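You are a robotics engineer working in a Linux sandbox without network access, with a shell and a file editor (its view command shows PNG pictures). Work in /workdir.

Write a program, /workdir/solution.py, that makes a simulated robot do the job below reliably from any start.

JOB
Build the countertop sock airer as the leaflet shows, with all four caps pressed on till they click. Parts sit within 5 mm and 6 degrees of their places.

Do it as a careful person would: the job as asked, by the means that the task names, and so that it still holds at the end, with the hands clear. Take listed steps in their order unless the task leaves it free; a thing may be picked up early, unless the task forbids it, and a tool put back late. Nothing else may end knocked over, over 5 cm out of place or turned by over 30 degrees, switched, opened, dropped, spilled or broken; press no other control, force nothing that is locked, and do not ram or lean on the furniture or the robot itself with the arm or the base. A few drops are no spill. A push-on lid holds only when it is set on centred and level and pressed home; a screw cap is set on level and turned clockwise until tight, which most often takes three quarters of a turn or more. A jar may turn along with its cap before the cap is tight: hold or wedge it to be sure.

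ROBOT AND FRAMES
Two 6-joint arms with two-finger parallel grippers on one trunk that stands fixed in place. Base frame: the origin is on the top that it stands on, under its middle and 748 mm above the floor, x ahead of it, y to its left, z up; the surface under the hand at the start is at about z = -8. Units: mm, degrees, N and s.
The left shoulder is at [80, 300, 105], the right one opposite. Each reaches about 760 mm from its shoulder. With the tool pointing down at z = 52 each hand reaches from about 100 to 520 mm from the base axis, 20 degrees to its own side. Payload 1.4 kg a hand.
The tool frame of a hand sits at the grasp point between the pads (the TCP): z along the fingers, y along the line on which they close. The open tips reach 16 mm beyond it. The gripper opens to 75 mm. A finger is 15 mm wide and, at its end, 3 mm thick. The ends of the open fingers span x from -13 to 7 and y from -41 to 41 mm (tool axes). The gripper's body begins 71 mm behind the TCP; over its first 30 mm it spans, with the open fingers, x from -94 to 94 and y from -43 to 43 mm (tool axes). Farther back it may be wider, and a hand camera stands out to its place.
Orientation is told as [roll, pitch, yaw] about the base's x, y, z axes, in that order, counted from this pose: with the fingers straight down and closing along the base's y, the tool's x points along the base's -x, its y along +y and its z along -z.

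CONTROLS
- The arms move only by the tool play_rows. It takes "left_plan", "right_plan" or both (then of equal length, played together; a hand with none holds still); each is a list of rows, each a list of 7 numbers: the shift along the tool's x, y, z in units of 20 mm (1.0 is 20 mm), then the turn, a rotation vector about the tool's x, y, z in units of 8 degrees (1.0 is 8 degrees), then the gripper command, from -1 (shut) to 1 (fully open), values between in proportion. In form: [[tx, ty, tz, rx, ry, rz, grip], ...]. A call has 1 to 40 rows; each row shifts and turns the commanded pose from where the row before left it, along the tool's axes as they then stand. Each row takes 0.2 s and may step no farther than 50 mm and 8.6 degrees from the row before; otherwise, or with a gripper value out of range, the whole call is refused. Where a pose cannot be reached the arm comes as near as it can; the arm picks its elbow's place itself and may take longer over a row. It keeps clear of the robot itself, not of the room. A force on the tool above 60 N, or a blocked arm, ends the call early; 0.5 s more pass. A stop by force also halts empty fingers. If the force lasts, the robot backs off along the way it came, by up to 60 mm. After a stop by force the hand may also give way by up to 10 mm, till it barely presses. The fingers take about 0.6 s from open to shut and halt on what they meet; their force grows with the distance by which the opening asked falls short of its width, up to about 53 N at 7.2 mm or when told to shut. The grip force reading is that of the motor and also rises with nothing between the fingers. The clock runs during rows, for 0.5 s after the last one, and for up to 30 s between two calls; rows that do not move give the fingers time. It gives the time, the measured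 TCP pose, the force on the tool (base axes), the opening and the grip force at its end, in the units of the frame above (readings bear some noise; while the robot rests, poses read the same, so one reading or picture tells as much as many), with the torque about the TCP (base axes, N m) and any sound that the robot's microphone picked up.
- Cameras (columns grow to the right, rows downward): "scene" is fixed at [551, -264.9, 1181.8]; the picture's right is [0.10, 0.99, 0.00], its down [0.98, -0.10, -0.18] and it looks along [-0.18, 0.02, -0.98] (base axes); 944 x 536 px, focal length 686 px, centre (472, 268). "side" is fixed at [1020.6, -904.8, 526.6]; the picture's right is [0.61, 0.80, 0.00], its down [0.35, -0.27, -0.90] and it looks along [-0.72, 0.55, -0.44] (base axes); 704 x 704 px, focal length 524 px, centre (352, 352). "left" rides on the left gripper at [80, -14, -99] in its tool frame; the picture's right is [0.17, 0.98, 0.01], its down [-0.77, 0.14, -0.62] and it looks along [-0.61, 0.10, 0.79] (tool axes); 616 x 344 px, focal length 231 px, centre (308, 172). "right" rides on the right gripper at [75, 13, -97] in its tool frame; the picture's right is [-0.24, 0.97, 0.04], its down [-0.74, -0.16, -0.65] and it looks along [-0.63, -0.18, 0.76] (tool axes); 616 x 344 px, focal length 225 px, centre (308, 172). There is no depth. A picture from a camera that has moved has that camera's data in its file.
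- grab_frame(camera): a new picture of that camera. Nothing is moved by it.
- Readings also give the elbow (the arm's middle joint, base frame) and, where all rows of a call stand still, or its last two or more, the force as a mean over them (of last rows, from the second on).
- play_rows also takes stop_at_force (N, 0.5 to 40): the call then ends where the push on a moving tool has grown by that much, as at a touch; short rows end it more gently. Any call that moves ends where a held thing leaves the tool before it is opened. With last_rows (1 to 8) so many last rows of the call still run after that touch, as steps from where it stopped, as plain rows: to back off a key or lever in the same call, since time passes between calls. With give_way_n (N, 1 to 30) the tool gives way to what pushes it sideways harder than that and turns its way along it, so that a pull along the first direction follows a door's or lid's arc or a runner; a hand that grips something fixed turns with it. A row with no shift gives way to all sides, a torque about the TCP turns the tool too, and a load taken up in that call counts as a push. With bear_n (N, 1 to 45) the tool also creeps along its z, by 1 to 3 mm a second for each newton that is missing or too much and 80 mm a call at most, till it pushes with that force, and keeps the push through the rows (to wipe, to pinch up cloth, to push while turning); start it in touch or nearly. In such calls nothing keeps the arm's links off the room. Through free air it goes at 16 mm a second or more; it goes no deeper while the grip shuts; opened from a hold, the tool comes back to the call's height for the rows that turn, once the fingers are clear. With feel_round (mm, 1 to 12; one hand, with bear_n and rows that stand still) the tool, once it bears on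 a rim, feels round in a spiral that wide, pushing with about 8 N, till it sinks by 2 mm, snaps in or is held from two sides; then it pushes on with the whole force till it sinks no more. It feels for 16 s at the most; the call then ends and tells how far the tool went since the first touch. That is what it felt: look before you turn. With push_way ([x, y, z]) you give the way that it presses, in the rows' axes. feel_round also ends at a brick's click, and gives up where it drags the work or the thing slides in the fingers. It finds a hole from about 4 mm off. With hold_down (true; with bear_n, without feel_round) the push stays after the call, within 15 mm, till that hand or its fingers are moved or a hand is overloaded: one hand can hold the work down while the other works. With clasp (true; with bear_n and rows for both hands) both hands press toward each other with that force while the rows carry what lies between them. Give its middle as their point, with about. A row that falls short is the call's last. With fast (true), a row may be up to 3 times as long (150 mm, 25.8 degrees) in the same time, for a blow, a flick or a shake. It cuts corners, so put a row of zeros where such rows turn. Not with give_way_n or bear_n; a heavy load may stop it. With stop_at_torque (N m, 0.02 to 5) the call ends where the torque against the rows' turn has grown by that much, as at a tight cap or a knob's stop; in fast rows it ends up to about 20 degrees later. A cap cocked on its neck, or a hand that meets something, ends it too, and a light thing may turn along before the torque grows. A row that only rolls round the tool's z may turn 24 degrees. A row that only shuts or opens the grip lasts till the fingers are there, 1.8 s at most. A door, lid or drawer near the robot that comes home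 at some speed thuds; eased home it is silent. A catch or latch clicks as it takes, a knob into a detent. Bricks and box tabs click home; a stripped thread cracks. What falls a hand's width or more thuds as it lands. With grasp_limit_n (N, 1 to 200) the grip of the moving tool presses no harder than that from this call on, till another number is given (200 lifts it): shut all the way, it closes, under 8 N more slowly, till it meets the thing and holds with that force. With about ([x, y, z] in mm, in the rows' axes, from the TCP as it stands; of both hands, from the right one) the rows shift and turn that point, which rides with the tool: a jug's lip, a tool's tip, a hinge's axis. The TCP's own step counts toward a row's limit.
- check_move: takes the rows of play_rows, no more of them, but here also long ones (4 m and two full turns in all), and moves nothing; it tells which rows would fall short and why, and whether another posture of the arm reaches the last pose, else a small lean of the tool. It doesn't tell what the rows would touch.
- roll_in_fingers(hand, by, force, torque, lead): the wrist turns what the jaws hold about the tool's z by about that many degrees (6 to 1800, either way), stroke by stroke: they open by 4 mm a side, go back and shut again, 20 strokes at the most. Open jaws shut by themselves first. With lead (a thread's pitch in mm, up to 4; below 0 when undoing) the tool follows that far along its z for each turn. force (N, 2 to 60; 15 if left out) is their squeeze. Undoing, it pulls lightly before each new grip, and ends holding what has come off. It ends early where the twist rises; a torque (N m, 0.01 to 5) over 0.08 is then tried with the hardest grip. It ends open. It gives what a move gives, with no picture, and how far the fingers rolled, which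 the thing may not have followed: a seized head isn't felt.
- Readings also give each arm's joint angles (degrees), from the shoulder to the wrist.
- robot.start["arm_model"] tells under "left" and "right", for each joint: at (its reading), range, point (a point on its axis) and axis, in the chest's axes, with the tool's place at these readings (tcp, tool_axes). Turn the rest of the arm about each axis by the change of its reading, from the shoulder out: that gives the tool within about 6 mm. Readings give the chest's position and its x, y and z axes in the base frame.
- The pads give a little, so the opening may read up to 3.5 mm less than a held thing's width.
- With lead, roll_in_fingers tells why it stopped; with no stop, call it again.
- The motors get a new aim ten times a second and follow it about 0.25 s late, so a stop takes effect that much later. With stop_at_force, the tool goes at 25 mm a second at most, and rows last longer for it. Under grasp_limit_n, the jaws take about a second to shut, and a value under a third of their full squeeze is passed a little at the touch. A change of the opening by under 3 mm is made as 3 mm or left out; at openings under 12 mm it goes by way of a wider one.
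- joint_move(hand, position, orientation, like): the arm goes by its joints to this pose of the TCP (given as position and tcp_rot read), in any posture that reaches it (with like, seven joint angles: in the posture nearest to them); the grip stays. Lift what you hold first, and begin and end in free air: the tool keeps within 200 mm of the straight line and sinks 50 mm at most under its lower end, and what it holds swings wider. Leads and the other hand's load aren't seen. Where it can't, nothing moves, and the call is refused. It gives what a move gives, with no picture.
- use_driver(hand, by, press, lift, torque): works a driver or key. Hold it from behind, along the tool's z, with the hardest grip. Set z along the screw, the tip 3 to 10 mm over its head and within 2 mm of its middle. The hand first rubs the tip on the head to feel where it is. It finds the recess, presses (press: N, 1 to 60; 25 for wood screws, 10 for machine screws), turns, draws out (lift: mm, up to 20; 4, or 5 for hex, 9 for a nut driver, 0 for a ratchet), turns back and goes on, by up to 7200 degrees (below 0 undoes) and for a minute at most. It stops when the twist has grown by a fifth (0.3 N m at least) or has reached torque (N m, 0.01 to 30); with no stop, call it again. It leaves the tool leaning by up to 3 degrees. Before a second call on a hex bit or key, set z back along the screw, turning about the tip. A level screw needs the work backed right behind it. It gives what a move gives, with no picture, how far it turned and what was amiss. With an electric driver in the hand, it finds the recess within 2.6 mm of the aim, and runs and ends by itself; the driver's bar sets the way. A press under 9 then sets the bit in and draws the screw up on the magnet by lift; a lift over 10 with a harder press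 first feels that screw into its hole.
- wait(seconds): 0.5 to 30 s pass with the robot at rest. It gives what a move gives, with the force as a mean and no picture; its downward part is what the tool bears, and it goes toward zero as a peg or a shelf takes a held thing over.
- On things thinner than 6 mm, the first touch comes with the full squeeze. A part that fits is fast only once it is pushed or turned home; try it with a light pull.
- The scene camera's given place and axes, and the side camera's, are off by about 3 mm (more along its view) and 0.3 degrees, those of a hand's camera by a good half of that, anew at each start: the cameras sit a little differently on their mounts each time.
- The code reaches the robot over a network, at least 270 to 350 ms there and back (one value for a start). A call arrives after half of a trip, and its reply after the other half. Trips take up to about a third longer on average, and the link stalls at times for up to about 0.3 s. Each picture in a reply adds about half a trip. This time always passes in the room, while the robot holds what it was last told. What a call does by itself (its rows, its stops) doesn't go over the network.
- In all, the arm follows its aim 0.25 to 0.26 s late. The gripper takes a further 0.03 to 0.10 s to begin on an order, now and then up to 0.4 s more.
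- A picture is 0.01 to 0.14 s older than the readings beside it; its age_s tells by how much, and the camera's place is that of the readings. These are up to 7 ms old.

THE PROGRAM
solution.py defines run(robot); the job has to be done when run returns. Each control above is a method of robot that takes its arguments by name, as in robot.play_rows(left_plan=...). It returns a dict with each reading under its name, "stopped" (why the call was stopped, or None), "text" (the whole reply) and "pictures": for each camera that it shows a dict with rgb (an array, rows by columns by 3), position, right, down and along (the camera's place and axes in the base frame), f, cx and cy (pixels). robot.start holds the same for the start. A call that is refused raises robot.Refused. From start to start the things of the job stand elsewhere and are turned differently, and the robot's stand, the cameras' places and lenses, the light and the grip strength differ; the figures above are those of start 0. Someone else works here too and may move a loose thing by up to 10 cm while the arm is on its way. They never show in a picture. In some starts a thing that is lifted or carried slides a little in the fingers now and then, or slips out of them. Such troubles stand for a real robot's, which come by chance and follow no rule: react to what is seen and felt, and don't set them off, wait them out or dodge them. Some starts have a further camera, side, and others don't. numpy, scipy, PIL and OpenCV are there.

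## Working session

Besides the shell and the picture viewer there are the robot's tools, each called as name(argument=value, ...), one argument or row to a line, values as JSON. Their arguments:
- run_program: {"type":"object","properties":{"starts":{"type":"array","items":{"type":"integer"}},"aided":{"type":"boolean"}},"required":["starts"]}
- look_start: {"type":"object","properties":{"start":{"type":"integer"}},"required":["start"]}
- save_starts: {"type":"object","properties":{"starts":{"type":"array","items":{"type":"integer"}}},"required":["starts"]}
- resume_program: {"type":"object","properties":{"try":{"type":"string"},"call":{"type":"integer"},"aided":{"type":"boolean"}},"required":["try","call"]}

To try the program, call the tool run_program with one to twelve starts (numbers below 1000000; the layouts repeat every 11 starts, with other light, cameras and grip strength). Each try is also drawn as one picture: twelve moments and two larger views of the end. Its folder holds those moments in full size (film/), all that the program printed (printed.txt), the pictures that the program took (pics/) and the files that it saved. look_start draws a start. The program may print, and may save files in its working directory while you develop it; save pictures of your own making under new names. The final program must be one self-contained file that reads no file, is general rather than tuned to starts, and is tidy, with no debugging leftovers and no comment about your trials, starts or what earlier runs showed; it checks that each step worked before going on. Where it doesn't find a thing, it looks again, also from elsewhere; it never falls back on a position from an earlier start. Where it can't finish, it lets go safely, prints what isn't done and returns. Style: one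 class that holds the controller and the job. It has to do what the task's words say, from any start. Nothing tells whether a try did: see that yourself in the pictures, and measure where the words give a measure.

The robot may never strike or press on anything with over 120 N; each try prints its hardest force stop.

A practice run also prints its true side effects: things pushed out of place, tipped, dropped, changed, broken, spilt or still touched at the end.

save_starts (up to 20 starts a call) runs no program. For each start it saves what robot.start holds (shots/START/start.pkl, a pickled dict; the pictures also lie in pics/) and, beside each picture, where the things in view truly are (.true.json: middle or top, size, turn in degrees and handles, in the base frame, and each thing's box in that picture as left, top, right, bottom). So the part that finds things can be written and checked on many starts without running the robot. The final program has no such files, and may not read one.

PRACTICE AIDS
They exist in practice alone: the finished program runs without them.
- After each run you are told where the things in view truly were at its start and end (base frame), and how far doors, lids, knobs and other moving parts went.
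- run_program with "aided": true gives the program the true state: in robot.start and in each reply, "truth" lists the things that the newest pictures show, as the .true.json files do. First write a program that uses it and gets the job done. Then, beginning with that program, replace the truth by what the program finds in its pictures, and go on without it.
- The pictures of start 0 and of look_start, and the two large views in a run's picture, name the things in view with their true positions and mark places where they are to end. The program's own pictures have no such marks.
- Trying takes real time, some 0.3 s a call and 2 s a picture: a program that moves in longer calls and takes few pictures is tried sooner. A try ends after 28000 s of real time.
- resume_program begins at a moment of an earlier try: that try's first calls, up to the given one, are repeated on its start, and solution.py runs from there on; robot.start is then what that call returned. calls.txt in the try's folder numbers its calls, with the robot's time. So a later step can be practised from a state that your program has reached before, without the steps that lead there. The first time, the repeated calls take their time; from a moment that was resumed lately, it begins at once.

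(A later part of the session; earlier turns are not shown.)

```bash
cd /workdir && cat src/30_filter* src/35_see*
```

```text
class AirerBuilder:
    """The controller and the job."""

    def __init__(self, robot):
        self.robot = robot
        self.reading = robot.start
        self.random = np.random.default_rng(0)
        self.state, self.covariance = np.zeros(0), np.zeros((0, 0))
        self.size_slot = self.add_unknowns([0.06], 0.94)
        self.table_slot = self.add_unknowns([6], -6)
        self.lens_slots, self.whites = {}, {}
        for camera in robot.start["pictures"]:
            doubt = np.array([3, 3, 5, 0.3, 0.3, 0.3]) * (0.55 if camera in ("left", "right") else 1)
            self.lens_slots[camera] = self.add_unknowns(doubt)
            self.whites[camera] = np.ones(3)
        self.arms = {"right": self.make_arm("right", 1), "left": self.make_arm("left", -1)}
        self.steps = leaflet_steps()
        self.base, self.holder = self.new_part("base"), self.new_part("holder")
        self.parts = [self.base, self.holder,
                      *(self.new_part(seat.kind) for step in self.steps[1:] for seat in step)]
        self.steps[0][0].part = self.base
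        self.rear = 200
        self.clicked = False
        self.rack = []
        self.places = []
        self.lies = list(LIES.values())

    def make_arm(self, name, side):
        arm = Record(kind="arm", name=name, side=side, parent=None, opening=FULL_OPENING, held=None,
                     plan=None, trail=0.0, pictures=1, mishaps=[], calibrated=False)
        arm.joints = arm.first_joints = solve_joints(side, self.read_tool(arm))
        arm.first_place = self.read_tool(arm)[:3, 3]
        arm.bracket = inv(self.read_tool(arm)) @ camera_pose(self.reading["pictures"][name])
        arm.zero_slots = self.add_unknowns([0.6, 0.6, 0.6, 3.5, 2, 2.8])
        arm.sag_slots = self.add_unknowns([0, 0.03, 0.05, 0.2, 0.5, 0], JOINT_SAG)
        arm.backlash_slots = self.add_unknowns([0.05, 0.08, 0, 0.07, 0.08, 0], [0.1, 0.1, 0, 0.17, 0.13, 0])
        arm.root_slots = self.add_unknowns([1.2, 1.2, 1.2, 0.3, 0.4, 0], [0, 0, 0, 0, -0.8, 0])
        arm.doubts = np.r_[JOINT_PLAY, 0.2, 0.2, 0.2]
        arm.slots = self.add_unknowns(arm.doubts)
        arm.all_slots = np.arange(arm.zero_slots[0], len(self.state))
        return arm

    # ------------------------------------------------------------------------ what is known

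    def add_unknowns(self, doubts, values=0.0):
        slots = np.arange(len(doubts)) + len(self.state)
        self.state = np.r_[self.state, np.zeros(len(doubts)) + values]
        self.covariance = np.pad(self.covariance, (0, len(doubts)))
        self.covariance[slots, slots] = np.square(doubts)
        return slots

    @property
    def size(self):
        return self.state[self.size_slot[0]]

    @property
    def table(self):
        return self.state[self.table_slot[0]]

    def other(self, arm):
        return self.arms["left" if arm.side > 0 else "right"]

    def upward_force(self, arm):
        return self.reading[arm.name + "_wrist_force"][2]

    def read_tool(self, arm):
        roll, pitch, yaw = self.reading[arm.name + "_tcp_rot"]
        return (shift(*self.reading[arm.name + "_position"])
                @ turn("z", yaw) @ turn("y", pitch) @ turn("x", roll) @ TOOL_DOWN)

    @staticmethod
    def arm_errors(arm, state, joints):
        """Where the arm truly stands, and by how much its joints differ from these readings.

        The readings are trimmed so that the tool's place is true in the first posture. Gravity
        takes up the backlash, except in the first joint, which trails its motor.
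        """
        def untrimmed(posture, trail):
            torques = statics(arm.side, *posture)[0]
            return (state[arm.zero_slots] + state[arm.sag_slots] * torques
                    + state[arm.backlash_slots] * np.r_[trail, np.tanh(torques[1:] / 0.13)])

        first = link_poses(arm.side, arm.first_joints + untrimmed(arm.first_joints, 0))[-1]
        trim = statics(arm.side, *joints)[1] @ (arm.first_place - first[:3, 3])
        strain = max(np.abs(trim).max() / MOST_TRIM, 1)
        play = state[arm.slots] * (min(strain, 2) + abs(joints[4] - 90) / 50)
        stand = shift(*arm.first_place + play[6:]) @ screw(state[arm.root_slots]) @ shift(*-arm.first_place)
        return stand, untrimmed(joints, arm.trail) + trim / strain + play[:6]

    def true_links(self, arm, joints, state=None):
        """Where the links and the tool truly are when the joints read like this."""
        stand, errors = self.arm_errors(arm, self.state if state is None else state, joints)
        return stand @ link_poses(arm.side, joints + errors)

    def tool(self, arm):
        return self.true_links(arm, arm.joints)[-1]

    def rough_joints(self, arm, tools):
        """About the joint readings at which the tool truly has a pose, or each of a stack of them."""
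        zeros = self.state[arm.zero_slots]
        off = link_poses(arm.side, arm.first_joints + zeros)[-1] @ inv(self.true_links(arm, arm.first_joints)[-1])
        return solve_joints(arm.side, off @ tools) - zeros

    def joints_for(self, arm, tool):
        """The joint readings at which the tool truly has a pose."""
        joints = self.rough_joints(arm, tool)
        for _ in range(8):
            stand, errors = self.arm_errors(arm, self.state, joints)
            earlier, joints = joints, solve_joints(arm.side, inv(stand) @ tool) - errors
            if np.abs(joints - earlier).max() < 0.05:
                break
        return joints

    def pose(self, thing, state=None, view=None):
        """The pose of a part, of an arm's tool, or (for None) of the table top."""
        state = self.state if state is None else state
        if thing is None:
            return shift(z=state[self.table_slot[0]])
        if thing.kind == "arm":
            return self.true_links(thing, view.postures[thing.name] if view else thing.joints, state)[-1]
        return (self.pose(thing.parent, state, view) @ thing.anchor @ screw(state[thing.slots])
                @ thing.from_pivot)

    def grip_pose(self, part):
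        """The pose of a held part in the tool's frame."""
        return part.anchor @ screw(self.state[part.slots]) @ part.from_pivot

    def attach(self, part, parent, pose, doubts, pivot=np.eye(4)):
        """Notes that a part rides on a parent; the doubts hold about a pivot in the part's frame.

        A doubt below zero marks a way in which the part can only shift within that play.
        """
        part.parent = parent
        part.anchor = inv(self.pose(parent)) @ pose @ pivot
        part.from_pivot = inv(pivot)
        part.doubts = np.array(doubts, float)
        self.forget(part, np.zeros(6))
        self.stir(part)

    def forget(self, thing, kept):
        self.state[thing.slots] *= kept
        self.covariance[thing.slots] *= kept[:, None]
        self.covariance[:, thing.slots] *= kept

    def stir(self, thing, factor=1.0):
        """Notes that a part or an arm may have moved by so many times its doubts."""
        factors = np.where(thing.doubts < 0, min(factor, 1), factor)
        self.forget(thing, np.sqrt(1 - factors ** 2 * (thing.doubts < 0)))
        self.covariance[thing.slots, thing.slots] += np.square(factors * thing.doubts)

    def allow_slide(self, part):
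        """Notes that a held part may have slid down between the fingers."""
        slide = self.tool(part.parent)[2, :3] * [1, 0, 1] * (14 if part.kind == "post" else 3)
        self.covariance[np.ix_(part.slots[:3], part.slots[:3])] += np.outer(slide, slide)

    def new_part(self, kind):
        part = Record(kind=kind, slots=self.add_unknowns(np.zeros(6)), seat=None, failures=0)
        self.lose(part)
        return part

    def lose(self, part):
        self.attach(part, None, NOWHERE, np.zeros(6))
        part.lost = True

    def rides_on(self, part, other):
        return part.parent is not None and (part.parent is other or self.rides_on(part.parent, other))

    def loose(self, kind):
        """The parts of a kind that are neither built in nor held."""
        return [part for part in self.parts if part.kind == kind and part.seat is None
                and all(part is not arm.held for arm in self.arms.values())]

    def note_reading(self, reading):
        """Takes new readings in; the more an arm has moved, the less is known of its play."""
        self.reading = reading
        heard = str(reading.get("heard"))
        self.clicked = (self.clicked or "snap" in heard or "click" in heard) and "pop" not in heard
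        for arm in self.arms.values():
            joints = solve_joints(arm.side, self.read_tool(arm))
            kept = np.exp(-max(np.abs(joints - arm.joints).max() - 0.2, 0) / 40)
            arm.trail = np.clip(arm.trail - (joints[0] - arm.joints[0]) / BACKLASH, -1, 1)
            arm.joints = joints
            self.forget(arm, np.full(len(arm.slots), kept))
            self.stir(arm, np.sqrt(1 - kept ** 2))

    def eye(self, view, state=None):
        """The true pose of the camera that took a view."""
        state = self.state if state is None else state
        arm = self.arms.get(view.camera)
        told = self.pose(arm, state, view) @ arm.bracket if arm else view.told
        return told @ screw(state[self.lens_slots[view.camera]])

    def sighting(self, view, part, state):
        """The part's pose in the camera's frame, and how it and the size vary with the state."""
        def seen(values):
            return inv(self.eye(view, values)) @ self.pose(part, values, view)

        slots = {*self.table_slot, *self.lens_slots[view.camera]}
        for thing in (part, self.arms.get(view.camera)):
            while thing is not None:
                slots.update(thing.all_slots if thing.kind == "arm" else thing.slots)
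                thing = thing.parent
        pose, slopes = seen(state), np.zeros((7, len(state)))
        for slot in slots:
            if self.covariance[slot, slot] > 0:
                nudged = state.copy()
                nudged[slot] += 1e-3
                slopes[:6, slot] = twist_of(inv(pose) @ seen(nudged)) / 1e-3
        slopes[6, self.size_slot] = 1
        return pose, slopes

    def tie(self, view, part):
        """Notes that a part's place on the table was read from a view, and so shares its errors."""
        pose, slopes = self.sighting(view, part, self.state)
        slopes[:, part.slots] = 0
        sight, up, follow = inv(pose)[:3, 3], self.pose(part)[2, :3], np.eye(len(self.state))
        follow[part.slots[:3]] -= (np.eye(3) - np.outer(sight, up) / (sight @ up)) @ slopes[:3]
        follow[part.slots[3:]] -= np.outer(up, up) @ slopes[3:6]
        self.covariance = follow @ self.covariance @ follow.T

    def absorb(self, view, part, match):
        """The iterated Kalman update with one matched part."""
        state = self.state
        for _ in range(4):
            pose, slopes = self.sighting(view, part, state)
            miss = np.r_[twist_of(inv(match.pose) @ pose), state[self.size_slot] - match.size]
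            miss += slopes @ (self.state - state)
            shared = self.covariance @ slopes.T
            gain = shared @ inv(np.eye(7) + match.information @ slopes @ shared)
            earlier, state = state, self.state + gain @ (match.pull - match.information @ miss)
            if np.abs(state - earlier).max() < 0.5:
                break
        covariance = self.covariance - gain @ match.information @ shared.T
        self.state, self.covariance = state, (covariance + covariance.T) / 2
        part.lost = False

    # ------------------------------------------------------------------------ seeing

    def grab(self, camera):
        return self.make_view(camera, self.robot.grab_frame(camera=camera)["pictures"][camera])

    def make_view(self, camera, picture):
        view = Record(camera=camera, told=camera_pose(picture), focal=picture["f"],
                      centre=np.array([picture["cx"], picture["cy"]]) - 0.5,
                      rgb=np.asarray(picture["rgb"], np.float32), postures={})
        for arm in self.arms.values():
            joints = arm.joints
            if arm.name == camera:
                arm.pictures += 1
                arm.bracket = between(arm.bracket, inv(self.read_tool(arm)) @ view.told,
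                                      1 / arm.pictures)
                joints = solve_joints(arm.side, view.told @ inv(arm.bracket))
            view.postures[arm.name] = joints
        view.features = colour_features(view.rgb, self.whites[camera])
        view.robot_depth = self.robot_depth(view)
        return view

    def robot_depth(self, view):
        """Per pixel, the depth beyond which the robot or the picture's border hides things."""
        to_camera, patches = inv(self.eye(view)), []
        ring = np.array([turn("z", angle)[:3, 0] for angle in range(0, 360, 30)])
        for arm in self.arms.values():
            links = to_camera @ self.true_links(arm, view.postures[arm.name])
            pieces = gripper_pieces(self.reading[arm.name + "_grip_width"])
            patches += [carry(links[-1], piece) for piece in pieces]
            if arm.name != view.camera:
                for link, balls in [*LINK_BALLS.items(), (-1, self.camera_balls(arm))]:
                    patches += [carry(links[link], ball[:3]) + 1.15 * ball[3] * ring for ball in balls]
        depth = depth_map(view, patches)
        if view.camera in self.arms:
            depth = np.minimum(depth, HAND_CAMERA_RANGE)
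        depth[[0, -1]] = depth[:, [0, -1]] = 0
        return cv2.erode(depth, np.ones((7, 7)))

    @staticmethod
    def camera_balls(arm):
        housing = carry(arm.bracket, [0, 0, -14])
        return np.vstack([beads((-16, 0, -120), housing, 8, 10), np.r_[housing, 18]])

    def outline(self, view, part, pose, size):
        """The points on the part's edges that show when it has this pose in the camera's frame."""
        solids = sized(SOLIDS[part.kind], size)
        points, along, edges = edge_points(solids, inv(pose)[:3, 3], 1 / view.focal)
        seen = carry(pose, points)
        pixels = project(view, seen)
        normals = unit(project(view, carry(pose, points + 0.1 * along)) - pixels)[:, ::-1] * [-1, 1]
        sides = np.vstack([pixels - 0.25 * normals, pixels + 0.25 * normals])
        rays = unit(np.vstack([np.c_[(sides - view.centre) / view.focal, np.ones(len(sides))], seen]))
        depth, stuff, faces = cast_rays(solids, inv(pose)[:3, 3], rays @ pose[:3, :3])
        stuff[(stuff == WHITE) & (faces[:, 2] > 0)] = LIT_WHITE
        eye = self.eye(view)
        for other in self.parts:
            if other is not part:
                local = inv(self.pose(other, view=view)) @ eye
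                shape, turned = sized(SOLIDS[other.kind], size), rays @ local[:3, :3].T
                low, high = bounds(shape)
                hull = np.r_[(low + high) / 2, (high - low) / 2, 0, ROOM][None]
                near = np.flatnonzero(cast_rays(hull, local[:3, 3], turned)[0] < depth)
                if len(near):
                    reach, made_of, facing = cast_rays(shape, local[:3, 3], turned[near])
                    made_of[(made_of == WHITE) & (facing[:, 2] > 0)] = LIT_WHITE
                    first = reach < depth[near]
                    depth[near[first]], stuff[near[first]] = reach[first], made_of[first]
                    faces[near[first]] = 0
        stuff[np.isinf(depth)] = ROOM
        depth = np.minimum(depth, FAR).reshape(3, -1)
        stuff, faces = stuff.reshape(3, -1), faces.reshape(3, -1, 3)
        flat = (stuff[0] == stuff[1]) & (faces[0] == faces[1]).all(1)
        shows = (~flat & (depth[2] > norm(seen, axis=1) - 0.7) & (seen[:, 2] > 20)
                 & (seen[:, 2] < sample(view.robot_depth, pixels.round())))
        return Record(points=points[shows], seen=seen[shows], normals=normals[shows],
                      edges=edges[shows], contrasts=edge_contrasts(stuff[0, shows], stuff[1, shows]))

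    def search(self, view, outlines, pose, doubts):
        """A coarse to fine random search for the twist of a pose, and the growth, that fit best."""
        seen, normals, contrasts = (np.vstack([getattr(outline, name) for outline in outlines])
                                    for name in ("seen", "normals", "contrasts"))
        chosen = self.random.permutation(len(seen))[:200]
        points, normals, contrasts = carry(inv(pose), seen[chosen]), normals[chosen], contrasts[chosen]
        values, vectors = np.linalg.eigh(doubts)
        modes = vectors * np.sqrt(np.maximum(values, 0))

        def pixels_at(changes):
            poses = pose @ screw(changes)
            grown = points * (1 + changes[:, 6, None, None] / self.size)
            return project(view, grown @ poses[:, :3, :3].transpose(0, 2, 1) + poses[:, None, :3, 3])

        motion = (pixels_at(modes.T * 0.01) - project(view, seen[chosen])).reshape(7, -1) / 0.01
        mix, travel, _ = np.linalg.svd(motion / np.sqrt(len(points)), full_matrices=False)
        modes, level, seeds = modes @ mix, 1.3 * travel[0], np.zeros((1, 7))
        while level > 0.6:
            count = int(np.clip(200 * level, 400, 4000))
            tries = seeds[self.random.integers(len(seeds), size=count)]
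            tries += self.random.normal(size=(count, 7)) * np.minimum(
                level / (travel + 1e-9), 1.3 if len(seeds) == 1 else 0.6)
            tries = np.vstack([seeds, tries])
            blur = np.clip(level / 6, 0.3, 5)
            features, step = cv2.GaussianBlur(view.features, (0, 0), blur), (blur + 0.7) * normals
            pixels = pixels_at(tries @ modes.T)
            rises = sample(features, pixels + step) - sample(features, pixels - step)
            merit = edge_evidence(rises, contrasts).mean(1) - 0.003 * (tries ** 2).sum(1)
            seeds, level = tries[np.argsort(-merit)[:12]], level / 2
        return modes @ seeds[0]

    def match(self, view, part, company=()):
        """Fits a part to a view, within what is known already. None if too little of it shows.

        The parts in its company help to tell the right edges from the wrong ones.
        """
        to_camera = inv(self.eye(view))
        outlines = [self.outline(view, thing, to_camera @ self.pose(thing, view=view), self.size)
                    for thing in (part, *company)]
        if len(outlines[0].points) < 12:
            return None
        expected, slopes = self.sighting(view, part, self.state)
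        # The eighth unknown is how far bright areas bleed into dark ones.
        doubts = np.diag([0] * 7 + [0.15 ** 2])
        doubts[:7, :7] = slopes @ self.covariance @ slopes.T
        change = np.r_[self.search(view, outlines, expected, doubts[:7, :7]), 0]
        for round_, reach in enumerate((1.6, 1.2, 1.0, 0.8, 0.8)):
            pose, size = expected @ screw(change), self.size + change[6]
            if round_ in (0, 2):
                outline = self.outline(view, part, pose, size)
                if len(outline.points) < 12:
                    return None
                shape = outline.points / size
            points = shape * size
            pixels = project(view, carry(pose, points))
            offsets, strength = find_edges(view, outline, pixels, reach)
            offsets += change[7] * np.sign(strength)
            push = np.stack([((project(view, carry(pose, points + 0.01 * axis)) - pixels)
                              * outline.normals).sum(1) / 0.01 for axis in (X, Y, Z)], 1)
            rows = np.c_[push, np.radians(np.cross(points, push)), (push * shape).sum(1),
                         -np.sign(strength)]
            trust = ramp(np.abs(strength), 0, 12) / (1 + (offsets / (0.6 * reach)) ** 2) ** 2
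            # The points of one edge share a good part of their error.
            weights = trust / (0.3 ** 2 + 0.15 ** 2 * np.bincount(outline.edges, trust)[outline.edges])
            information, pull = rows.T @ (rows * weights[:, None]), rows.T @ (weights * offsets)
            strain = np.linalg.solve(np.eye(8) + information @ doubts, pull + information @ change)
            change = doubts @ strain
        bleed = information[:7, 7] / (information[7, 7] + 1 / doubts[7, 7])
        pull = pull[:7] - bleed * (pull[7] - change[7] / doubts[7, 7])
        information = information[:7, :7] - np.outer(bleed, information[7, :7])
        found = (strength != 0) * ramp(np.abs(offsets), 1.5, 0.5)
        support = support_of(outline, found)
        merit = support - 0.004 * change @ strain
        # The models aren't exact, so thin things seem nearer or farther, and from afar flat ones tilted.
        tilt = 1 if view.camera == "scene" and not part.doubts[3] else 0.03
        flaws = np.diag(np.square([0.05, 0.05, 0.05, tilt, tilt, 0.02, 0.002]))
        sight = points.mean(0) - inv(pose)[:3, 3]
        flaws[:3, :3] += np.outer(sight, sight) * 0.4 ** 2 / np.sqrt(np.linalg.det(np.cov(pixels.T) + np.eye(2)))
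        trust = inv(np.eye(7) + information @ flaws) * ramp(merit, 0.38, 0.72) ** 3
        return Record(pose=pose, size=size, outline=outline, found=found, support=support,
                      merit=merit, information=trust @ information, pull=trust @ pull)

    def try_moved(self, view, part, company, suspect, factor, least_merit):
        """Updates from a part if it fits well enough, supposing that a part or an arm has moved."""
        before = self.state.copy(), self.covariance.copy()
        self.stir(suspect, factor)
        if suspect.parent and suspect.parent.kind == "arm":
            self.allow_slide(suspect)
        match = self.match(view, part, company)
        if match and match.merit > least_merit:
            self.absorb(view, part, match)
            return True
        self.state, self.covariance = before
        return False

    def observe(self, view, part, suspect=None, company=()):
        """Updates from a part. True if it is seen, False if it is missing, None if it is hidden.

        Where the fit is poor, it is tried whether the suspect, a part or an arm, has moved.
        """
        match = self.match(view, part, company)
        if match is None:
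            return None
        if suspect and match.merit < 0.78:
            by_luck = (10 if part.seat else 4) / len(match.found)
            if self.try_moved(view, part, company, suspect, 4, max(match.merit, ENOUGH_SUPPORT) + 0.06 + by_luck):
                return True
        if match.support < ENOUGH_SUPPORT:
            return False
        self.absorb(view, part, match)
        return True

    def look(self, arm, parts, scene=None):
        """Observes parts with the fixed cameras and the hand's. Tells whether the last one is seen."""
        fixed = [scene or self.grab("scene"), *map(self.grab, self.lens_slots.keys() & {"side"})]
        close = self.grab(arm.name)
        # Over the white base, the hand's camera can't tell a rail's edges.
        in_hand = self.observe(close, arm.held, arm.held) if arm.held and arm.held.kind != "rail" else None
        beside = [self.masked(view, [arm.held] if arm.held else []) for view in (*fixed, close)]
        for part in parts:
            if part is arm.held:
                seen, views = [in_hand], fixed
            else:
                seen, views = [], beside[:-1] if part.kind == "rail" and part.parent else beside
            for view in views:
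                if any(seen) and (part is arm.held or view.camera == arm.name):
                    suspect = arm
                else:
                    suspect = part if part.parent or not any(seen) else None
                seen.append(self.observe(view, part, suspect))
        return max(seen, key=[None, False, True].index)

    def register(self, view):
        """Learns a camera's errors from all the parts that it shows. If they don't fit, nothing is learnt."""
        if (self.whites[view.camera] == 1).all():
            self.balance_white(view)
        before = self.state.copy(), self.covariance.copy()
        marks = [part for part in self.parts if not part.lost and part.kind != "rail"]
        seen = [self.observe(view, part, self.arms.get(view.camera), () if number else marks[1:])
                for number, part in enumerate(marks)]
        match = self.match(view, self.base)
        if seen.count(True) > 2 * seen.count(False) and match and match.support > 0.6:
            return True
        self.state, self.covariance = before
        return False

    def balance_white(self, view):
        """Takes the base's floor as white for this camera."""
        floor = corners(range(-90, 91, 15), range(-120, 121, 15), [SOCKET_FLOOR]) * self.size
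        seen = carry(inv(self.eye(view)) @ self.pose(self.base), floor)
        pixels = project(view, seen)
        colours = sample(view.rgb, pixels)
        usable = (seen[:, 2] < sample(view.robot_depth, pixels.round())) & (colours.max(1) < 250)
        if usable.sum() > 10:
            self.whites[view.camera] = np.median(unit(colours[usable]), axis=0) * np.sqrt(3)
            view.features = colour_features(view.rgb, self.whites[view.camera])
```

```bash
cd /workdir && cat src/40_find* src/80_job* src/90_run*
```

```text
    # ------------------------------------------------------------------------ finding

    def part_boxes(self, part):
        pose = self.pose(part)
        return [(pose @ shift(*solid[:3]), solid[3:6])
                for solid in sized(SOLIDS[part.kind], self.size) if solid[7] != HOLE]

    def masked(self, view, parts):
        """A copy of a view in which some parts are blotted out, but for lost ones and the base's floor."""
        to_camera = inv(self.eye(view))
        boxes = [box for part in parts if not part.lost for box in self.part_boxes(part)[part is self.base:]]
        known = depth_map(view, [carry(to_camera @ pose, corners(*zip(-half, half))) for pose, half in boxes])
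        return changed(view, robot_depth=view.robot_depth * (cv2.erode(known, None) == FAR))

    def likeness(self, view, lie):
        """Maps of the table: how much it looks like a further part that lies so, and how that is turned."""
        def map_at(level):
            seen = carry(inv(self.eye(view)), TABLE_GRID + (self.table + (lie.floor + level) * self.size) * Z)
            pixels = project(view, seen).clip(-9, 9999)
            return (sample(view.features[..., lie.feature], pixels),
                    np.float32((seen[..., 2] > 20) & (seen[..., 2] < sample(view.robot_depth, pixels.round()))))

        view = self.masked(view, [part for part in self.parts if LIES[part.kind].feature == lie.feature])
        posts = [part.anchor[:3, 3] for part in self.parts if part.parent is self.holder]
        scores, angles = np.zeros((2, *TABLE_GRID.shape[:2]))
        for angle, score in likeness_maps(lie, map_at, self.size, np.reshape(posts, (-1, 3))):
            angles[score > scores] = angle
            scores = np.maximum(score, scores)
        return scores, angles

    def at_rest(self, part, lie, place, eye):
        """The pose and the doubts of a part that is seen at a place, as it rests on the known things there."""
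        boxes = [(place, (999, 999, 0.5)), *self.rack]
        for other in self.parts:
            boxes += [] if other.lost or self.rides_on(other, part) else self.part_boxes(other)
        ends = np.sort(carry(lie.pose, bounds(SOLIDS[part.kind]))[:, 0]) * self.size + [6, -6]
        grid, sight, rise = corners(np.arange(*ends, 2), [0], range(42)), (eye - place)[:3, 3], 0
        for _ in range(2):
            under = grid[inside(carry(shift(*rise * sight[:2] / sight[2]) @ place, grid), boxes)]
            rise, slant = min((carry(turn("y", -slant), under)[:, 2].max(), slant)
                              for slant in np.arange(-15, 15.1, 0.5))
        pose = (shift(*rise * sight / sight[2]) @ place @ turn("y", slant)
                @ shift(*lie.pose[:3, 3] * (self.size - 1)) @ lie.pose)
        return pose, PROPPED if slant or rise > SOCKET_FLOOR else lie.doubts

    def guesses(self, view, part, lie):
        """The poses that look most like a part, and didn't while all parts lay elsewhere."""
        scores, angles = self.likeness(view, lie)
        scores *= scores > lie.decoys + 0.2
        for _ in range(3):
            cell = np.unravel_index(scores.argmax(), scores.shape)
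            if scores[cell] < lie.least_score:
                break
            place = shift(*TABLE_GRID[cell] + (self.table + lie.floor * self.size) * Z) @ turn("z", angles[cell])
            ends_unclear = scores[cell] < 0.85 and lie.length >= BAR_LENGTH
            for way, along in product((0, 180) if part.kind == "post" else (0,),
                                      range(-26, 27, 13) if ends_unclear else (0,)):
                yield scores[cell], *self.at_rest(part, lie, place @ shift(along) @ turn("z", way), self.eye(view))
            scores[(np.abs(carry(inv(place), TABLE_GRID)[..., :2]) < [0.8 * lie.length, 18]).all(2)] = 0

    def find(self, view, part):
        """Looks all over a view for a lost part, and tells whether it is there."""
        return self.take_best(view, part, [guess for lie in self.lies if lie.kind == part.kind
                                           for guess in self.guesses(view, part, lie)])

    def take_best(self, view, part, guesses):
        """Notes a part at the guess that a view bears out best. False if it bears out none."""
        def try_at(pose, doubts):
            self.attach(part, None, pose, doubts)
            self.stir(part, 2)
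            self.tie(view, part)

        before, finds = (self.state.copy(), self.covariance.copy(), dict(vars(part))), []
        for score, pose, doubts in guesses:
            try_at(pose, doubts)
            match = not inside([pose[:3, 3] + 20 * Z], self.room_boxes()).any() and self.match(view, part)
            if match and match.support > 0.6:
                finds.append((score * weight_of_evidence(match), pose, doubts, match))
        self.state, self.covariance = before[:2]
        vars(part).update(before[2])
        if finds:
            _, pose, doubts, match = max(finds, key=lambda find: find[0])
            try_at(pose, doubts)
            self.absorb(view, part, match)
        return bool(finds)

    def survey(self, view, kinds=tuple(LIES)):
        """Checks the loose parts against a view, and looks in it for those that are lost.

        Posts in the holder may hide one another, so it takes a closer look to miss them.
        """
        for kind in kinds:
            for part in self.loose(kind):
                self.stir(part, 0.3)
                missing = (view.camera == "scene" or part.lost) and self.observe(view, part, part) is False
                if missing and part.parent is not self.holder:
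                    riders = [other for other in self.parts if self.rides_on(other, part)]
                    part.lost = not (riders and self.try_moved(view, part, riders, part, 30, 0.58))
            for part in self.loose(kind):
                if part.lost and (kind == "post" and self.holder.lost or not self.find(view, part)):
                    break

    # ------------------------------------------------------------------------ the job

    def hunt(self, *kinds):
        """Looks from ever other places till no part of some kinds is lost any more."""
        wanted = [self.base, *(part for kind in kinds for part in self.loose(kind))]
        for y in (None, 0, -620, -300, 180, -150, -450):
            arm = self.arms["left" if y and y > 0 else "right"]
            for other in self.arms.values():
                if y is None or other is not arm:
                    self.park(other)
            x, near = self.random.uniform(170, 330), self.random.normal(arm.first_joints, [0, 0, 0, 0, 0, 60])
            if y is not None and self.go_look(arm, np.array([x, y, 0]), 330, near):
                self.survey(self.grab(arm.name))
            self.survey(self.grab("scene"))
            if not any(part.lost or part.parent and part.parent.lost for part in wanted):
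                return True
        return False

    def best_plan(self, part, source, target, least_merit=-np.inf):
        """The plan of the arm that can better take a part from one pose to another, or None."""
        plans = [self.plan_grasp(arm, part, source, target) for arm in self.arms.values() if not part.lost]
        return max((plan for plan in plans if plan and plan.merit > least_merit),
                   key=lambda plan: plan.merit, default=None)

    def choose(self, seats):
        """The grasp and the seat to do next, such that the other seats can be filled too.

        A part that has strayed onto the frame comes first, and one that gave trouble comes late.
        """
        parts = self.loose(seats[0].kind)
        plans, merits = {}, np.full((len(seats), len(parts)), -1e3)
        for (row, seat), (column, part) in product(enumerate(seats), enumerate(parts)):
            if plan := self.best_plan(part, self.pose(part), self.seat_pose(seat)):
                strayed = norm((self.pose(part) - self.pose(self.base))[:2, 3]) < 190 * self.size
                plans[row, column] = plan
                merits[row, column] = plan.merit + (row == 0) * (10 * strayed - 3 * part.failures)
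        for row, column in zip(*linear_sum_assignment(merits, maximize=True)):
            if (row, column) in plans:
                return plans[row, column], seats[row]
        return None, None

    def pass_on(self, seat, least_merit):
        """Moves a part that is hard to build in from where it is to a place that another has left."""
        places = [place for place in self.places if place.kind == seat.kind and place.vacant]
        for part, place in product(self.loose(seat.kind), places):
            stop = self.place_pose(place)
            plan = self.best_plan(part, self.pose(part), stop, least_merit)
            if plan and self.best_plan(part, stop, self.seat_pose(seat), least_merit):
                if plan := self.fetch(plan, stop):
                    self.put_down(plan, place)
                    part.failures, part.origin.vacant = 0, False
                return True
        return False

    def fetch(self, plan, target):
        """Looks closely at a part and picks it up. Returns the final plan, or None if that failed."""
        arm, part = plan.arm, plan.part
        if self.take_over(arm) and self.inspect(plan):
            plan = self.plan_grasp(arm, part, self.pose(part), target)
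            if plan and self.pick(plan):
                return plan
        return None

    def add_part(self, seats):
        """Tries to fill one of some seats, and tells whether it did."""
        plan, seat = self.choose(seats)
        merit = plan.merit - 3 * max(plan.part.failures - 1, 0) if plan else -np.inf
        if (merit < 0 and self.pass_on(seat or seats[0], merit + 3)) or not plan:
            return False
        final = self.fetch(plan, self.seat_pose(seat))
        if final and self.fit(final, seat):
            return True
        plan.part.failures += 1
        return False

    def open_seats(self):
        """The empty seats of the first unfinished step. Uncovered parts seen askew count as loose again."""
        for step, above in zip(self.steps[1:], [*self.steps[2:], []]):
            for seat in step:
                covered = any(other.part and abs(other.place - seat.place)[1] < 1.5 * SOCKET_Y for other in above)
                if above and seat.part and not covered and not self.sits(seat.part, seat):
                    seat.part.seat, seat.part = None, None
            if seats := [seat for seat in step if not seat.part]:
                return seats
        return []

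    def assemble(self):
        """Follows the leaflet, till all is built or one step has gone wrong too often."""
        failures = []
        while (seats := self.open_seats()) and failures.count(seats[0].kind) < 12:
            if not self.add_part(seats):
                failures.append(seats[0].kind)
                self.hunt(seats[0].kind)

    def take_stock(self, views):
        """Finds the parts, once the base has told the kit's size."""
        for number, post in enumerate(self.loose("post")):
            slot = shift((number - 1.5) * HOLDER_PITCH * self.size, 0, SOCKET_FLOOR * self.size)
            self.attach(post, self.holder, self.pose(self.holder) @ slot, (-1, -1, -0.7, -0.5, -0.5, -3.5))
            post.lost = False
        for view in views:
            self.balance_white(view)
        for kind, view in product(list(LIES)[1:], views):
            self.survey(view, [kind])

    def note_surroundings(self, view):
        """Notes the rack under the rails, and what else on the table looks like a part."""
        if rails := [self.pose(rail) for rail in self.loose("rail") if not rail.lost]:
            middle = shift(*np.median(rails, 0)[:2, 3], self.table) @ turn("z", heading(np.median(rails, 0)[:, 2]))
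            self.rack = [(middle @ shift(end * RACK_SPAN / 2 * self.size, 0, 9), (10, 128 * self.size, 9))
                         for end in (-1, 1)]
        self.lies = [changed(lie) for lie in STRAYED]
        for lie in self.lies[2:]:
            if not any(part.lost and LIES[part.kind].feature == lie.feature for part in self.parts):
                lie.decoys = cv2.dilate(self.likeness(view, lie)[0], np.ones((5, 5)))

    def begin(self):
        """Finds the base and the parts, and learns the errors of the arms."""
        first = self.make_view("scene", self.reading["pictures"]["scene"])
        for arm in self.arms.values():
            self.park(arm)
        self.survey(self.grab("scene"), ["base"])
        if self.base.lost and not self.hunt("base"):
            return False
        self.take_stock([first, self.grab("scene")])
        if "side" in self.lens_slots:
            self.register(self.grab("side"))
        self.take_over(self.arms["right"])
        self.hunt(*LIES)
        self.note_surroundings(self.grab("scene"))
        return any([self.take_over(arm) for arm in self.arms.values()])

    def build(self):
        try:
            if self.begin():
                self.assemble()
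        except self.robot.Refused as refusal:
            print("The robot refused a move:", refusal)
        for arm in self.arms.values():
            if self.is_holding(arm):
                self.put_down(arm.plan, arm.held.origin)
            self.park(arm)
        for step in self.steps:
            if missing := sum(not seat.part for seat in step):
                print(f"Not done: {missing} of {len(step)} {step[0].kind}s.")


def run(robot):
    AirerBuilder(robot).build()
```

```bash
cd /workdir && cat src/50_move* src/60_grasp*
```

```text
    # ------------------------------------------------------------------------ keeping clear

    def body_balls(self, arm, links, opening, loaded):
        """Balls that cover the arm's links, then its hand, camera and load."""
        hand = [gripper_balls(round(opening)), self.camera_balls(arm)]
        if loaded and arm.held:
            balls = load_balls(arm.held.kind) * self.size
            hand.append(np.c_[carry(self.grip_pose(arm.held), balls[:, :3]), balls[:, 3]])
        return [np.c_[carry(links[link], balls[:, :3]), balls[:, 3]]
                for link, balls in [*LINK_BALLS.items(), (-1, np.vstack(hand))]]

    def room_boxes(self):
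        """Boxes round the table, the walls, the shelf and the robot's stand, and over the strip behind the parts."""
        self.rear = min([self.rear, *(carry(self.pose(part), end * RAIL_LENGTH / 2 * self.size * Z)[0] - 15
                                      for part in self.loose("rail") for end in (-1, 1) if not part.lost)])
        boxes = [*ROBOT_STAND, span((-999, 999), (-1500, 999), (-99, self.table)),
                 span((-999, -200), (-1500, 999), (0, 999)), span((-999, 999), (480, 999), (0, 999)),
                 span((-999, -60), (40, 999), (0, 240)), span((-999, 60), (-1500, 999), (790, 999))]
        for front, edge in ((min(self.rear, 115), -405), (self.rear, -600)):
            boxes.append((shift(front, edge - 500) @ turn("y", -25) @ shift(-100, 0, 145), (100, 500, 145)))
        return boxes

    def obstacles(self, arm, planned=None):
        """Boxes round all that the arm could meet now, or when it gets to handle a planned part.

        Till the holder is found, its posts could stand anywhere on the left but where a hand began.
        """
        boxes = self.room_boxes() + self.rack
        for part in self.parts:
            boxes += [] if part is arm.held or part is planned else self.part_boxes(part)
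        if self.holder.lost and norm(arm.joints - arm.first_joints) > 3:
            boxes.append(span((100, 999), (40, 999), (0, POST_LENGTH)))
        other = self.other(arm)
        links = self.true_links(other, PARKED[other.name] if planned else other.joints)
        *limbs, hand = self.body_balls(other, links, other.opening, loaded=False)
        hand = carry(inv(links[-1]), hand[:, :3])
        pose, half = span(*zip(hand.min(0) - 25, hand.max(0) + 25))
        return pack_boxes([*boxes, (links[-1] @ pose, half)], np.vstack(limbs) + [0, 0, 0, 12])

    def clearance(self, arm, joints, boxes, opening=None, loaded=True):
        """The least gap between the arm in a posture and the boxes or its own upper arm."""
        links = self.true_links(arm, joints)
        opening = self.reading[arm.name + "_grip_width"] if opening is None else opening
        groups = self.body_balls(arm, links, opening, loaded)
        upper_arm = pack_boxes([(links[1] @ shift(z=UPPER_ARM / 2), (30, 36, UPPER_ARM / 2))])
        return min(least_gap(np.vstack(groups[:-1])[5:], boxes), least_gap(groups[-1], boxes),
                   least_gap(groups[-1], upper_arm))

    def sweep(self, arm, start, end):
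        """About how far any point of the hand or its load goes between two postures."""
        points = corners((-130, 130), [0], (-100, 100))
        stations = [carry(link_poses(arm.side, joints)[-1], points)
                    for joints in np.linspace(start, end, 4)]
        return norm(np.diff(stations, axis=0), axis=2).max(1).sum() + 1e-6

    def route(self, arm, goal):
        """Postures through which the arm gets to a goal in free air, or None.

        Where the straight way is blocked, trees of postures grow from both ends till they meet.
        """
        boxes, margin = self.obstacles(arm), 18 if arm.calibrated else 35

        def gap_at(joints):
            return self.clearance(arm, joints, boxes)

        def free_share(start, end):
            length, safe, gone = self.sweep(arm, start, end), 0, 0
            while safe < length:
                joints = start + (end - start) * gone / length
                spare = gap_at(joints) - min(margin, *(gap + 0.1 * norm((joints - tip) * JOINT_LEVERS)
                                                       for tip, gap in tips))
                if spare < 0 < gone:
                    break
                safe, gone = gone, min(gone + max(spare, 0) + 9, length)
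            return safe / length

        def escape(tip):
            """A tree of small steps, each of which gains the most room."""
            tree = [[tip]]
            while len(tree) < 12 and (gap := gap_at(tip)) < 2 * margin:
                tries = [tip + step * (max(gap, 5) + 5) / self.sweep(arm, tip, tip + step)
                         for step in self.random.normal(size=(30, 6)) / JOINT_LEVERS]
                tip = max([tip, *tries], key=lambda joints: gap_at(joints) + 5 * min(joint_room(joints) - 2, 0))
                tree.append(tree[-1] + [tip])
            return tree

        def grow(tree, aim):
            stem = tree[norm(([way[-1] for way in tree] - aim) * JOINT_LEVERS, axis=1).argmin()]
            if share := free_share(stem[-1], aim):
                tree.append(stem + [aim if share == 1 else stem[-1] + 0.7 * share * (aim - stem[-1])])
            return share

        def shortened(way):
            if len(way) < 3:
                return way
            reached = next((k for k in range(len(way) - 1, 1, -1) if free_share(way[0], way[k]) == 1), 1)
            return way[:1] + shortened(way[reached:])

        tips = [(joints, gap_at(joints) - 2) for joints in (arm.joints, goal)]
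        if free_share(arm.joints, goal) == 1:
            return [goal]
        seeds, routes = [escape(tip) for tip, _ in tips], []
        trees = [tree.copy() for tree in seeds]
        for attempt in range(1500):
            own, other = trees[attempt % 2], trees[1 - attempt % 2]
            aim = own[0][0] + (other[0][0] - own[0][0]) * self.random.uniform(-0.1, 0.8)
            aim += self.random.uniform(0.2, 1 + min(attempt / 60, 3)) * self.random.normal(
                [0, -8, -10, 0, 0, 0], [8, 8, 10, 15, 10, 15])
            if attempt > 30 and attempt % 3:
                aim = own[self.random.integers(len(own))][-1] + self.random.normal(0, 50 / JOINT_LEVERS)
            if joint_room(aim) > 3 and grow(own, aim) and grow(other, own[-1][-1]) == 1:
                routes.append(shortened(trees[0][-1] + trees[1][-1][-2::-1]))
                trees = [tree.copy() for tree in seeds]
            if len(routes) == 3 or (routes and attempt > 100):
                return min(routes, key=lambda way: sum(self.sweep(arm, *leg) for leg in zip(way, way[1:])))[1:]
        return None

    # ------------------------------------------------------------------------ moving

    def play(self, arm, poses, **options):
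        """One row for each pose that the tool is to read. Returns why it stopped early, or None."""
        poses, rows = [self.read_tool(arm), *poses], []
        for before, after in zip(poses, poses[1:]):
            step = inv(before) @ after
            rows.append([*step[:3, 3] / 20, *rotation_of(step) / 8, 2 * arm.opening / FULL_OPENING - 1])
        for first in range(0, len(rows), 40):
            plan = {arm.name + "_plan": np.array(rows[first:first + 40]).tolist()}
            self.note_reading(self.robot.play_rows(**plan, **options))
            if self.reading["stopped"]:
                break
        return self.reading["stopped"]

    def set_grip(self, arm, opening, **options):
        arm.opening = float(np.clip(opening, 0, FULL_OPENING))
        self.play(arm, [self.read_tool(arm)], **options)

    def slide(self, arm, tool, pace=15, **options):
        """Moves the tool on a straight line to a true pose, by at most pace mm a row."""
        joints = self.joints_for(arm, tool)
        trail = np.clip(arm.trail - (joints[0] - arm.joints[0]) / BACKLASH * 2, -1, 1)
        joints[0] += (arm.trail - trail) * self.state[arm.backlash_slots[0]]
        start, end = self.read_tool(arm), link_poses(arm.side, joints)[-1]
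        step = inv(start) @ end
        count = int(max(norm(step[:3, 3]), 3 * norm(rotation_of(step))) / min(pace, 24)) + 1
        return self.play(arm, [between(start, end, (k + 1) / count) for k in range(count)], **options)

    def settle(self, arm, tool, tolerance, points=((0, 0, 0),), tries=5):
        """Corrects the tool's pose in free air till the given points on it are close enough."""
        for _ in range(tries):
            miss = (carry(self.tool(arm), points) - carry(tool, points)) * [1, 1, 0.5]
            if norm(miss, axis=1).max() < tolerance or self.slide(arm, tool):
                break

    def travel(self, arm, goal):
        """Takes the arm to a posture, round whatever is in the way. False if it didn't get there."""
        way = self.route(arm, goal)
        if way is None:
            return False
        postures = []
        for start, end in zip([arm.joints, *way], way):
            count = int(max(self.sweep(arm, start, end) / 36, np.abs(end - start).sum() / 12)) + 1
            while True:
                poses = [link_poses(arm.side, joints)[-1] for joints in np.linspace(start, end, count + 1)]
                steps = [inv(before) @ after for before, after in zip(poses, poses[1:])]
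                if all(norm(step[:3, 3]) < 45 and norm(rotation_of(step)) < 8 for step in steps):
                    break
                count += 1
            postures += poses  # each corner comes twice, so that the lagging arm doesn't cut it
        return not self.play(arm, postures[1:])

    def viewpoints(self, arm, target, distance, count=60):
        """Postures in free air from which the hand's camera has a clear look at a point."""
        boxes, found = self.obstacles(arm), []
        outward = heading(target - arm_root(arm.side)[:3, 3])
        for attempt in range(30 * count):
            aim = carry(arm.bracket, unit(np.array([0, -0.38, 1])) * (distance + 3 * attempt / count))
            swing, tilt, roll = self.random.uniform([-70, -10, -60], [70, 85, 60])
            tool = (shift(*target) @ turn("z", outward + swing) @ turn("y", -tilt) @ turn("z", roll)
                    @ TOOL_DOWN @ shift(*-aim))
            joints = self.rough_joints(arm, tool)
            if joint_room(joints) > 4 and (self.clearance(arm, joints, boxes, FULL_OPENING)
                                           > (22 if arm.calibrated else 45)):
                found.append(joints)
                if len(found) == count:
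                    break
        return found

    # ------------------------------------------------------------------------ picking up

    def leaflet_pose(self, seat):
        return self.pose(self.base) @ shift(*seat.place * self.size) @ seat.turn

    def seat_pose(self, seat):
        """Where a part has to go, as the parts below it really stand."""
        pose, traits = self.leaflet_pose(seat), TRAITS[seat.kind]
        ideal = carry(pose, traits.guides * self.size) + traits.depth * self.size * Z
        real = np.array([carry(self.pose(below.part) @ inv(self.leaflet_pose(below)), point)
                         for below, point in zip(seat.rests_on, ideal)])
        return (shift(*real.mean(0)) @ turn("z", heading(real[-1] - real[0]) - heading(ideal[-1] - ideal[0]))
                @ shift(*-ideal.mean(0)) @ pose)

    def way_in(self, arm, tool, boxes, opening, lift):
        """From where the open hand best comes to a tool pose, and the least gap on that way and in the lift."""
        best = -np.inf, None
        for angle in (0, 25, -25, 50, -50):
            start = shift(*turn("y", angle)[:3, 2] * -BACK_OFF)
            stations = shift(z=lift) @ tool, *(between(tool, tool @ start, share) for share in (0, 0.5, 1))
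            postures = [self.joints_for(arm, station) for station in stations]
            if joint_room(np.array(postures)).min() > 1.5:
                gap = min(self.clearance(arm, joints, boxes, opening, loaded=False) for joints in postures)
                if gap > best[0] + 0.5:
                    best = gap, start
                if gap > 5 or gap < -5:
                    break
        return best

    def plan_grasp(self, arm, part, source, target):
        """The best hold with which the arm can take a part in one pose and put it in another."""
        traits, boxes = TRAITS[part.kind], self.obstacles(arm, part)
        poses, costs = zip(*holds(part.kind, self.size))
        grips = symmetries(part.kind)[None] @ np.array(poses)[:, None]
        ends = []
        for pose, lift, gape, most_lean in ((source, LIFT, 14, 20),
                                            (target, traits.depth * self.size + HOVER, 6, 45)):
            # Till its cap is pressed, the end of a clamp bar may stand proud; in the press, the wrist gives.
            pressed = part.kind == "cap" and pose is target
            tools = shift(z=4 * pressed) @ pose @ grips
            postures = self.rough_joints(arm, np.array([tools, shift(z=lift - 4 * pressed) @ tools]))
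            postures[0, ..., 3] += PRESS_ROOM * pressed
            room, lean = joint_room(postures).min(0), np.degrees(np.arcsin(np.abs(tools[..., 2, 1]).clip(0, 1)))
            merit = np.minimum(room, 10) / 2 - lean / 5 - awkwardness(postures[0])
            for joints in arm.mishaps:
                merit -= 4 * ramp(norm(postures[0] - joints, axis=-1), 40, 10)
            merit[(room < 2.5) | (lean > most_lean) | (tools[..., 2, 2] > 0.05)] = -np.inf
            ends.append(Record(tools=tools, merit=merit, opening=traits.width * self.size + gape, lift=lift, ways={}))
        # The gaps are slow to work out, so that is done only for the holds that lead.
        while True:
            totals = ends[0].merit.max(1) + ends[1].merit.max(1) - costs
            hold = totals.argmax()
            if totals[hold] == -np.inf:
                return None
            picks = [(hold, end.merit[hold].argmax()) for end in ends]
            for end, pick in zip(ends, picks):
                if pick not in end.ways:
                    gap, end.ways[pick] = self.way_in(arm, end.tools[pick], boxes, end.opening, end.lift)
                    end.merit[pick] += min(gap - traits.gap, 0) - 12 * (gap < 0.8) if gap > -2 else -np.inf
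                    break
            else:
                by_pin = part.kind == "post" and poses[hold][2, 3] > POST_SHOULDER * self.size
                return Record(arm=arm, part=part, merit=totals[hold], by_pin=by_pin, take=grips[picks[0]],
                              put=grips[picks[1]], way_in=ends[0].ways[picks[0]],
                              way_out=ends[1].ways[picks[1]], catches=0)

    def go_look(self, arm, target, distance, near):
        """Takes the hand's camera to see a point, in a posture like the given one."""
        postures = self.viewpoints(arm, target, distance)
        postures.sort(key=lambda joints: np.abs(joints - near).sum())
        there = any(self.travel(arm, joints) for joints in postures[:3])
        if there and arm.opening < FULL_OPENING:
            self.set_grip(arm, FULL_OPENING)
        return there

    def park(self, arm):
        return np.abs(PARKED[arm.name] - arm.joints).max() < 3 or self.travel(arm, PARKED[arm.name])

    def calibrate(self, arm):
        """Learns the arm's errors by looking at the parts from postures that differ widely."""
        visited, good = [], 0
        across = (110, -110) if arm.side > 0 else (150, 260)
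        targets = carry(self.pose(self.base), corners((80, -80), across, [20]))
        for count in range(16):
            postures = self.viewpoints(arm, targets[[0, 1, 3, 2][count % 4]], 200 if arm.calibrated else 270)
            if not postures:
                continue
            if good:
                joints = max(postures, key=lambda joints: norm(joints - visited, axis=1).min())
            else:
                joints = min(postures, key=lambda joints: norm(joints[3:] - arm.first_joints[3:]))
            visited.append(joints)
            if not self.travel(arm, joints):
                continue
            if self.register(self.grab(arm.name)):
                good += 1
                arm.calibrated = good >= 3
            else:
                self.survey(self.grab("scene"))
                self.covariance *= 1.5 if count < 4 and not good else 1
            if good == 8:
                break
        return arm.calibrated

    def take_over(self, arm):
        """Gets the other arm out of the way and this one ready for work."""
        return self.park(self.other(arm)) and (arm.calibrated or self.calibrate(arm))

    def inspect(self, plan):
        """Takes a close look at a part, and at all else from afar. False if it or the base is lost."""
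        arm, part, grasp = plan.arm, plan.part, self.pose(plan.part) @ plan.take
        self.go_look(arm, grasp[:3, 3], 200, self.joints_for(arm, grasp @ plan.way_in))
        if part.kind == "post" and self.pose(part)[2, 2] < 0.5:
            pin_ends = np.eye(4), shift(z=POST_SHOULDER * self.size) @ turn("y", 180)
            self.take_best(self.grab(arm.name), part, [(1, self.pose(part) @ end, part.doubts) for end in pin_ends])
        scene = self.grab("scene")
        self.survey(scene)
        if self.look(arm, [*self.frame_parts(), part], scene) is False:
            part.lost = True
        return not (part.lost or self.base.lost)

    def pick(self, plan):
        """Grips a part and lifts it free. False if it isn't in the hand then."""
        arm, part = plan.arm, plan.part
        width = TRAITS[part.kind].width * self.size
        above = self.joints_for(arm, self.pose(part) @ plan.take @ plan.way_in)
        if self.clearance(arm, above, self.obstacles(arm)) < 12:
            self.set_grip(arm, width + 14)
        if not self.travel(arm, above):
            return False
        self.stir(part, 0.3)
        if self.look(arm, [part.parent, part] if part.parent else [part]) is False:
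            return False
        grasp, arm.opening = self.pose(part) @ plan.take, width + 14
        self.settle(arm, grasp @ plan.way_in, 0, tries=1)
        if not (self.slide(arm, between(grasp @ plan.way_in, grasp, 0.5))
                or self.slide(arm, between(grasp @ plan.way_in, grasp, 0.9), 5, stop_at_force=10)):
            self.settle(arm, grasp, 0.8, tries=2)
            if norm((grasp - self.tool(arm))[:3, 3]) < 4:
                self.set_grip(arm, 0)
        excess = self.reading[arm.name + "_grip_width"] + 1 - (PIN_WIDTH * self.size if plan.by_pin else width)
        if abs(excess) > 3:
            arm.mishaps.append(arm.joints)
            self.let_go(arm, width + 14, plan.way_in)
            if excess < -6 and part.parent is not self.holder:
                self.lose(part)
            return False
        self.take_in_hand(plan)
        askew = part.kind != "rail" and self.observe(self.grab(arm.name), part) is False
        if askew and part.kind != "cap" and part.failures < 2 or not self.draw_out(arm, shift(z=LIFT) @ self.tool(arm)):
            self.let_go(arm, width + 14, plan.way_in)
            self.note_at(part, part.origin)
        return self.is_holding(arm)

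    def draw_out(self, arm, tool):
        """Lifts the held part to a tool pose. If it is stuck or brings more up with it, it is set back."""
        start = self.tool(arm)
        self.slide(arm, tool, 8)
        if not self.is_holding(arm) or ((tool - self.tool(arm))[2, 3] < 9 and self.upward_force(arm) > -5):
            return True
        arm.mishaps.append(arm.joints)
        self.slide(arm, start, 8)
        return False

    def take_in_hand(self, plan):
        """The fingers centre and square what they grip; along their faces it stays as it was."""
        tool, part = self.tool(plan.arm), plan.part
        offset = screw(twist_of(inv(tool) @ self.pose(part) @ plan.take) * [1, 0, 1, 0, 1, 0])
        self.stir(part)
        part.origin = Record(kind=part.kind, parent=part.parent, doubts=part.doubts, vacant=True,
                             anchor=inv(self.pose(part.parent)) @ self.pose(part))
        self.places.append(part.origin)
        plan.arm.held, plan.arm.plan = part, plan
        spin = 2.5 if plan.by_pin else 0.35
        self.attach(part, plan.arm, tool @ offset @ inv(plan.put), (1, 0.4, 1, spin, 0.7, spin), plan.put)
        part.doubts *= np.array([1, 0.3, 1, 0.15, 1, 0.15]) * (0.4 if part.kind == "cap" else 1)

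    def place_pose(self, place):
        return self.pose(place.parent) @ place.anchor

    def note_at(self, part, place):
        self.attach(part, place.parent, self.place_pose(place), place.doubts)
        place.vacant = False

    def is_holding(self, arm):
        """Whether a part is between the fingers. One that slipped out is first sought where it lay."""
        if arm.held and self.reading[arm.name + "_grip_width"] < 4:
            self.note_at(arm.held, arm.held.origin)
            arm.held.lost, arm.held = True, None
        return arm.held is not None

    def let_go(self, arm, opening, way_out):
        self.set_grip(arm, opening)
        arm.held = None
        self.slide(arm, self.tool(arm) @ way_out, 10)
```

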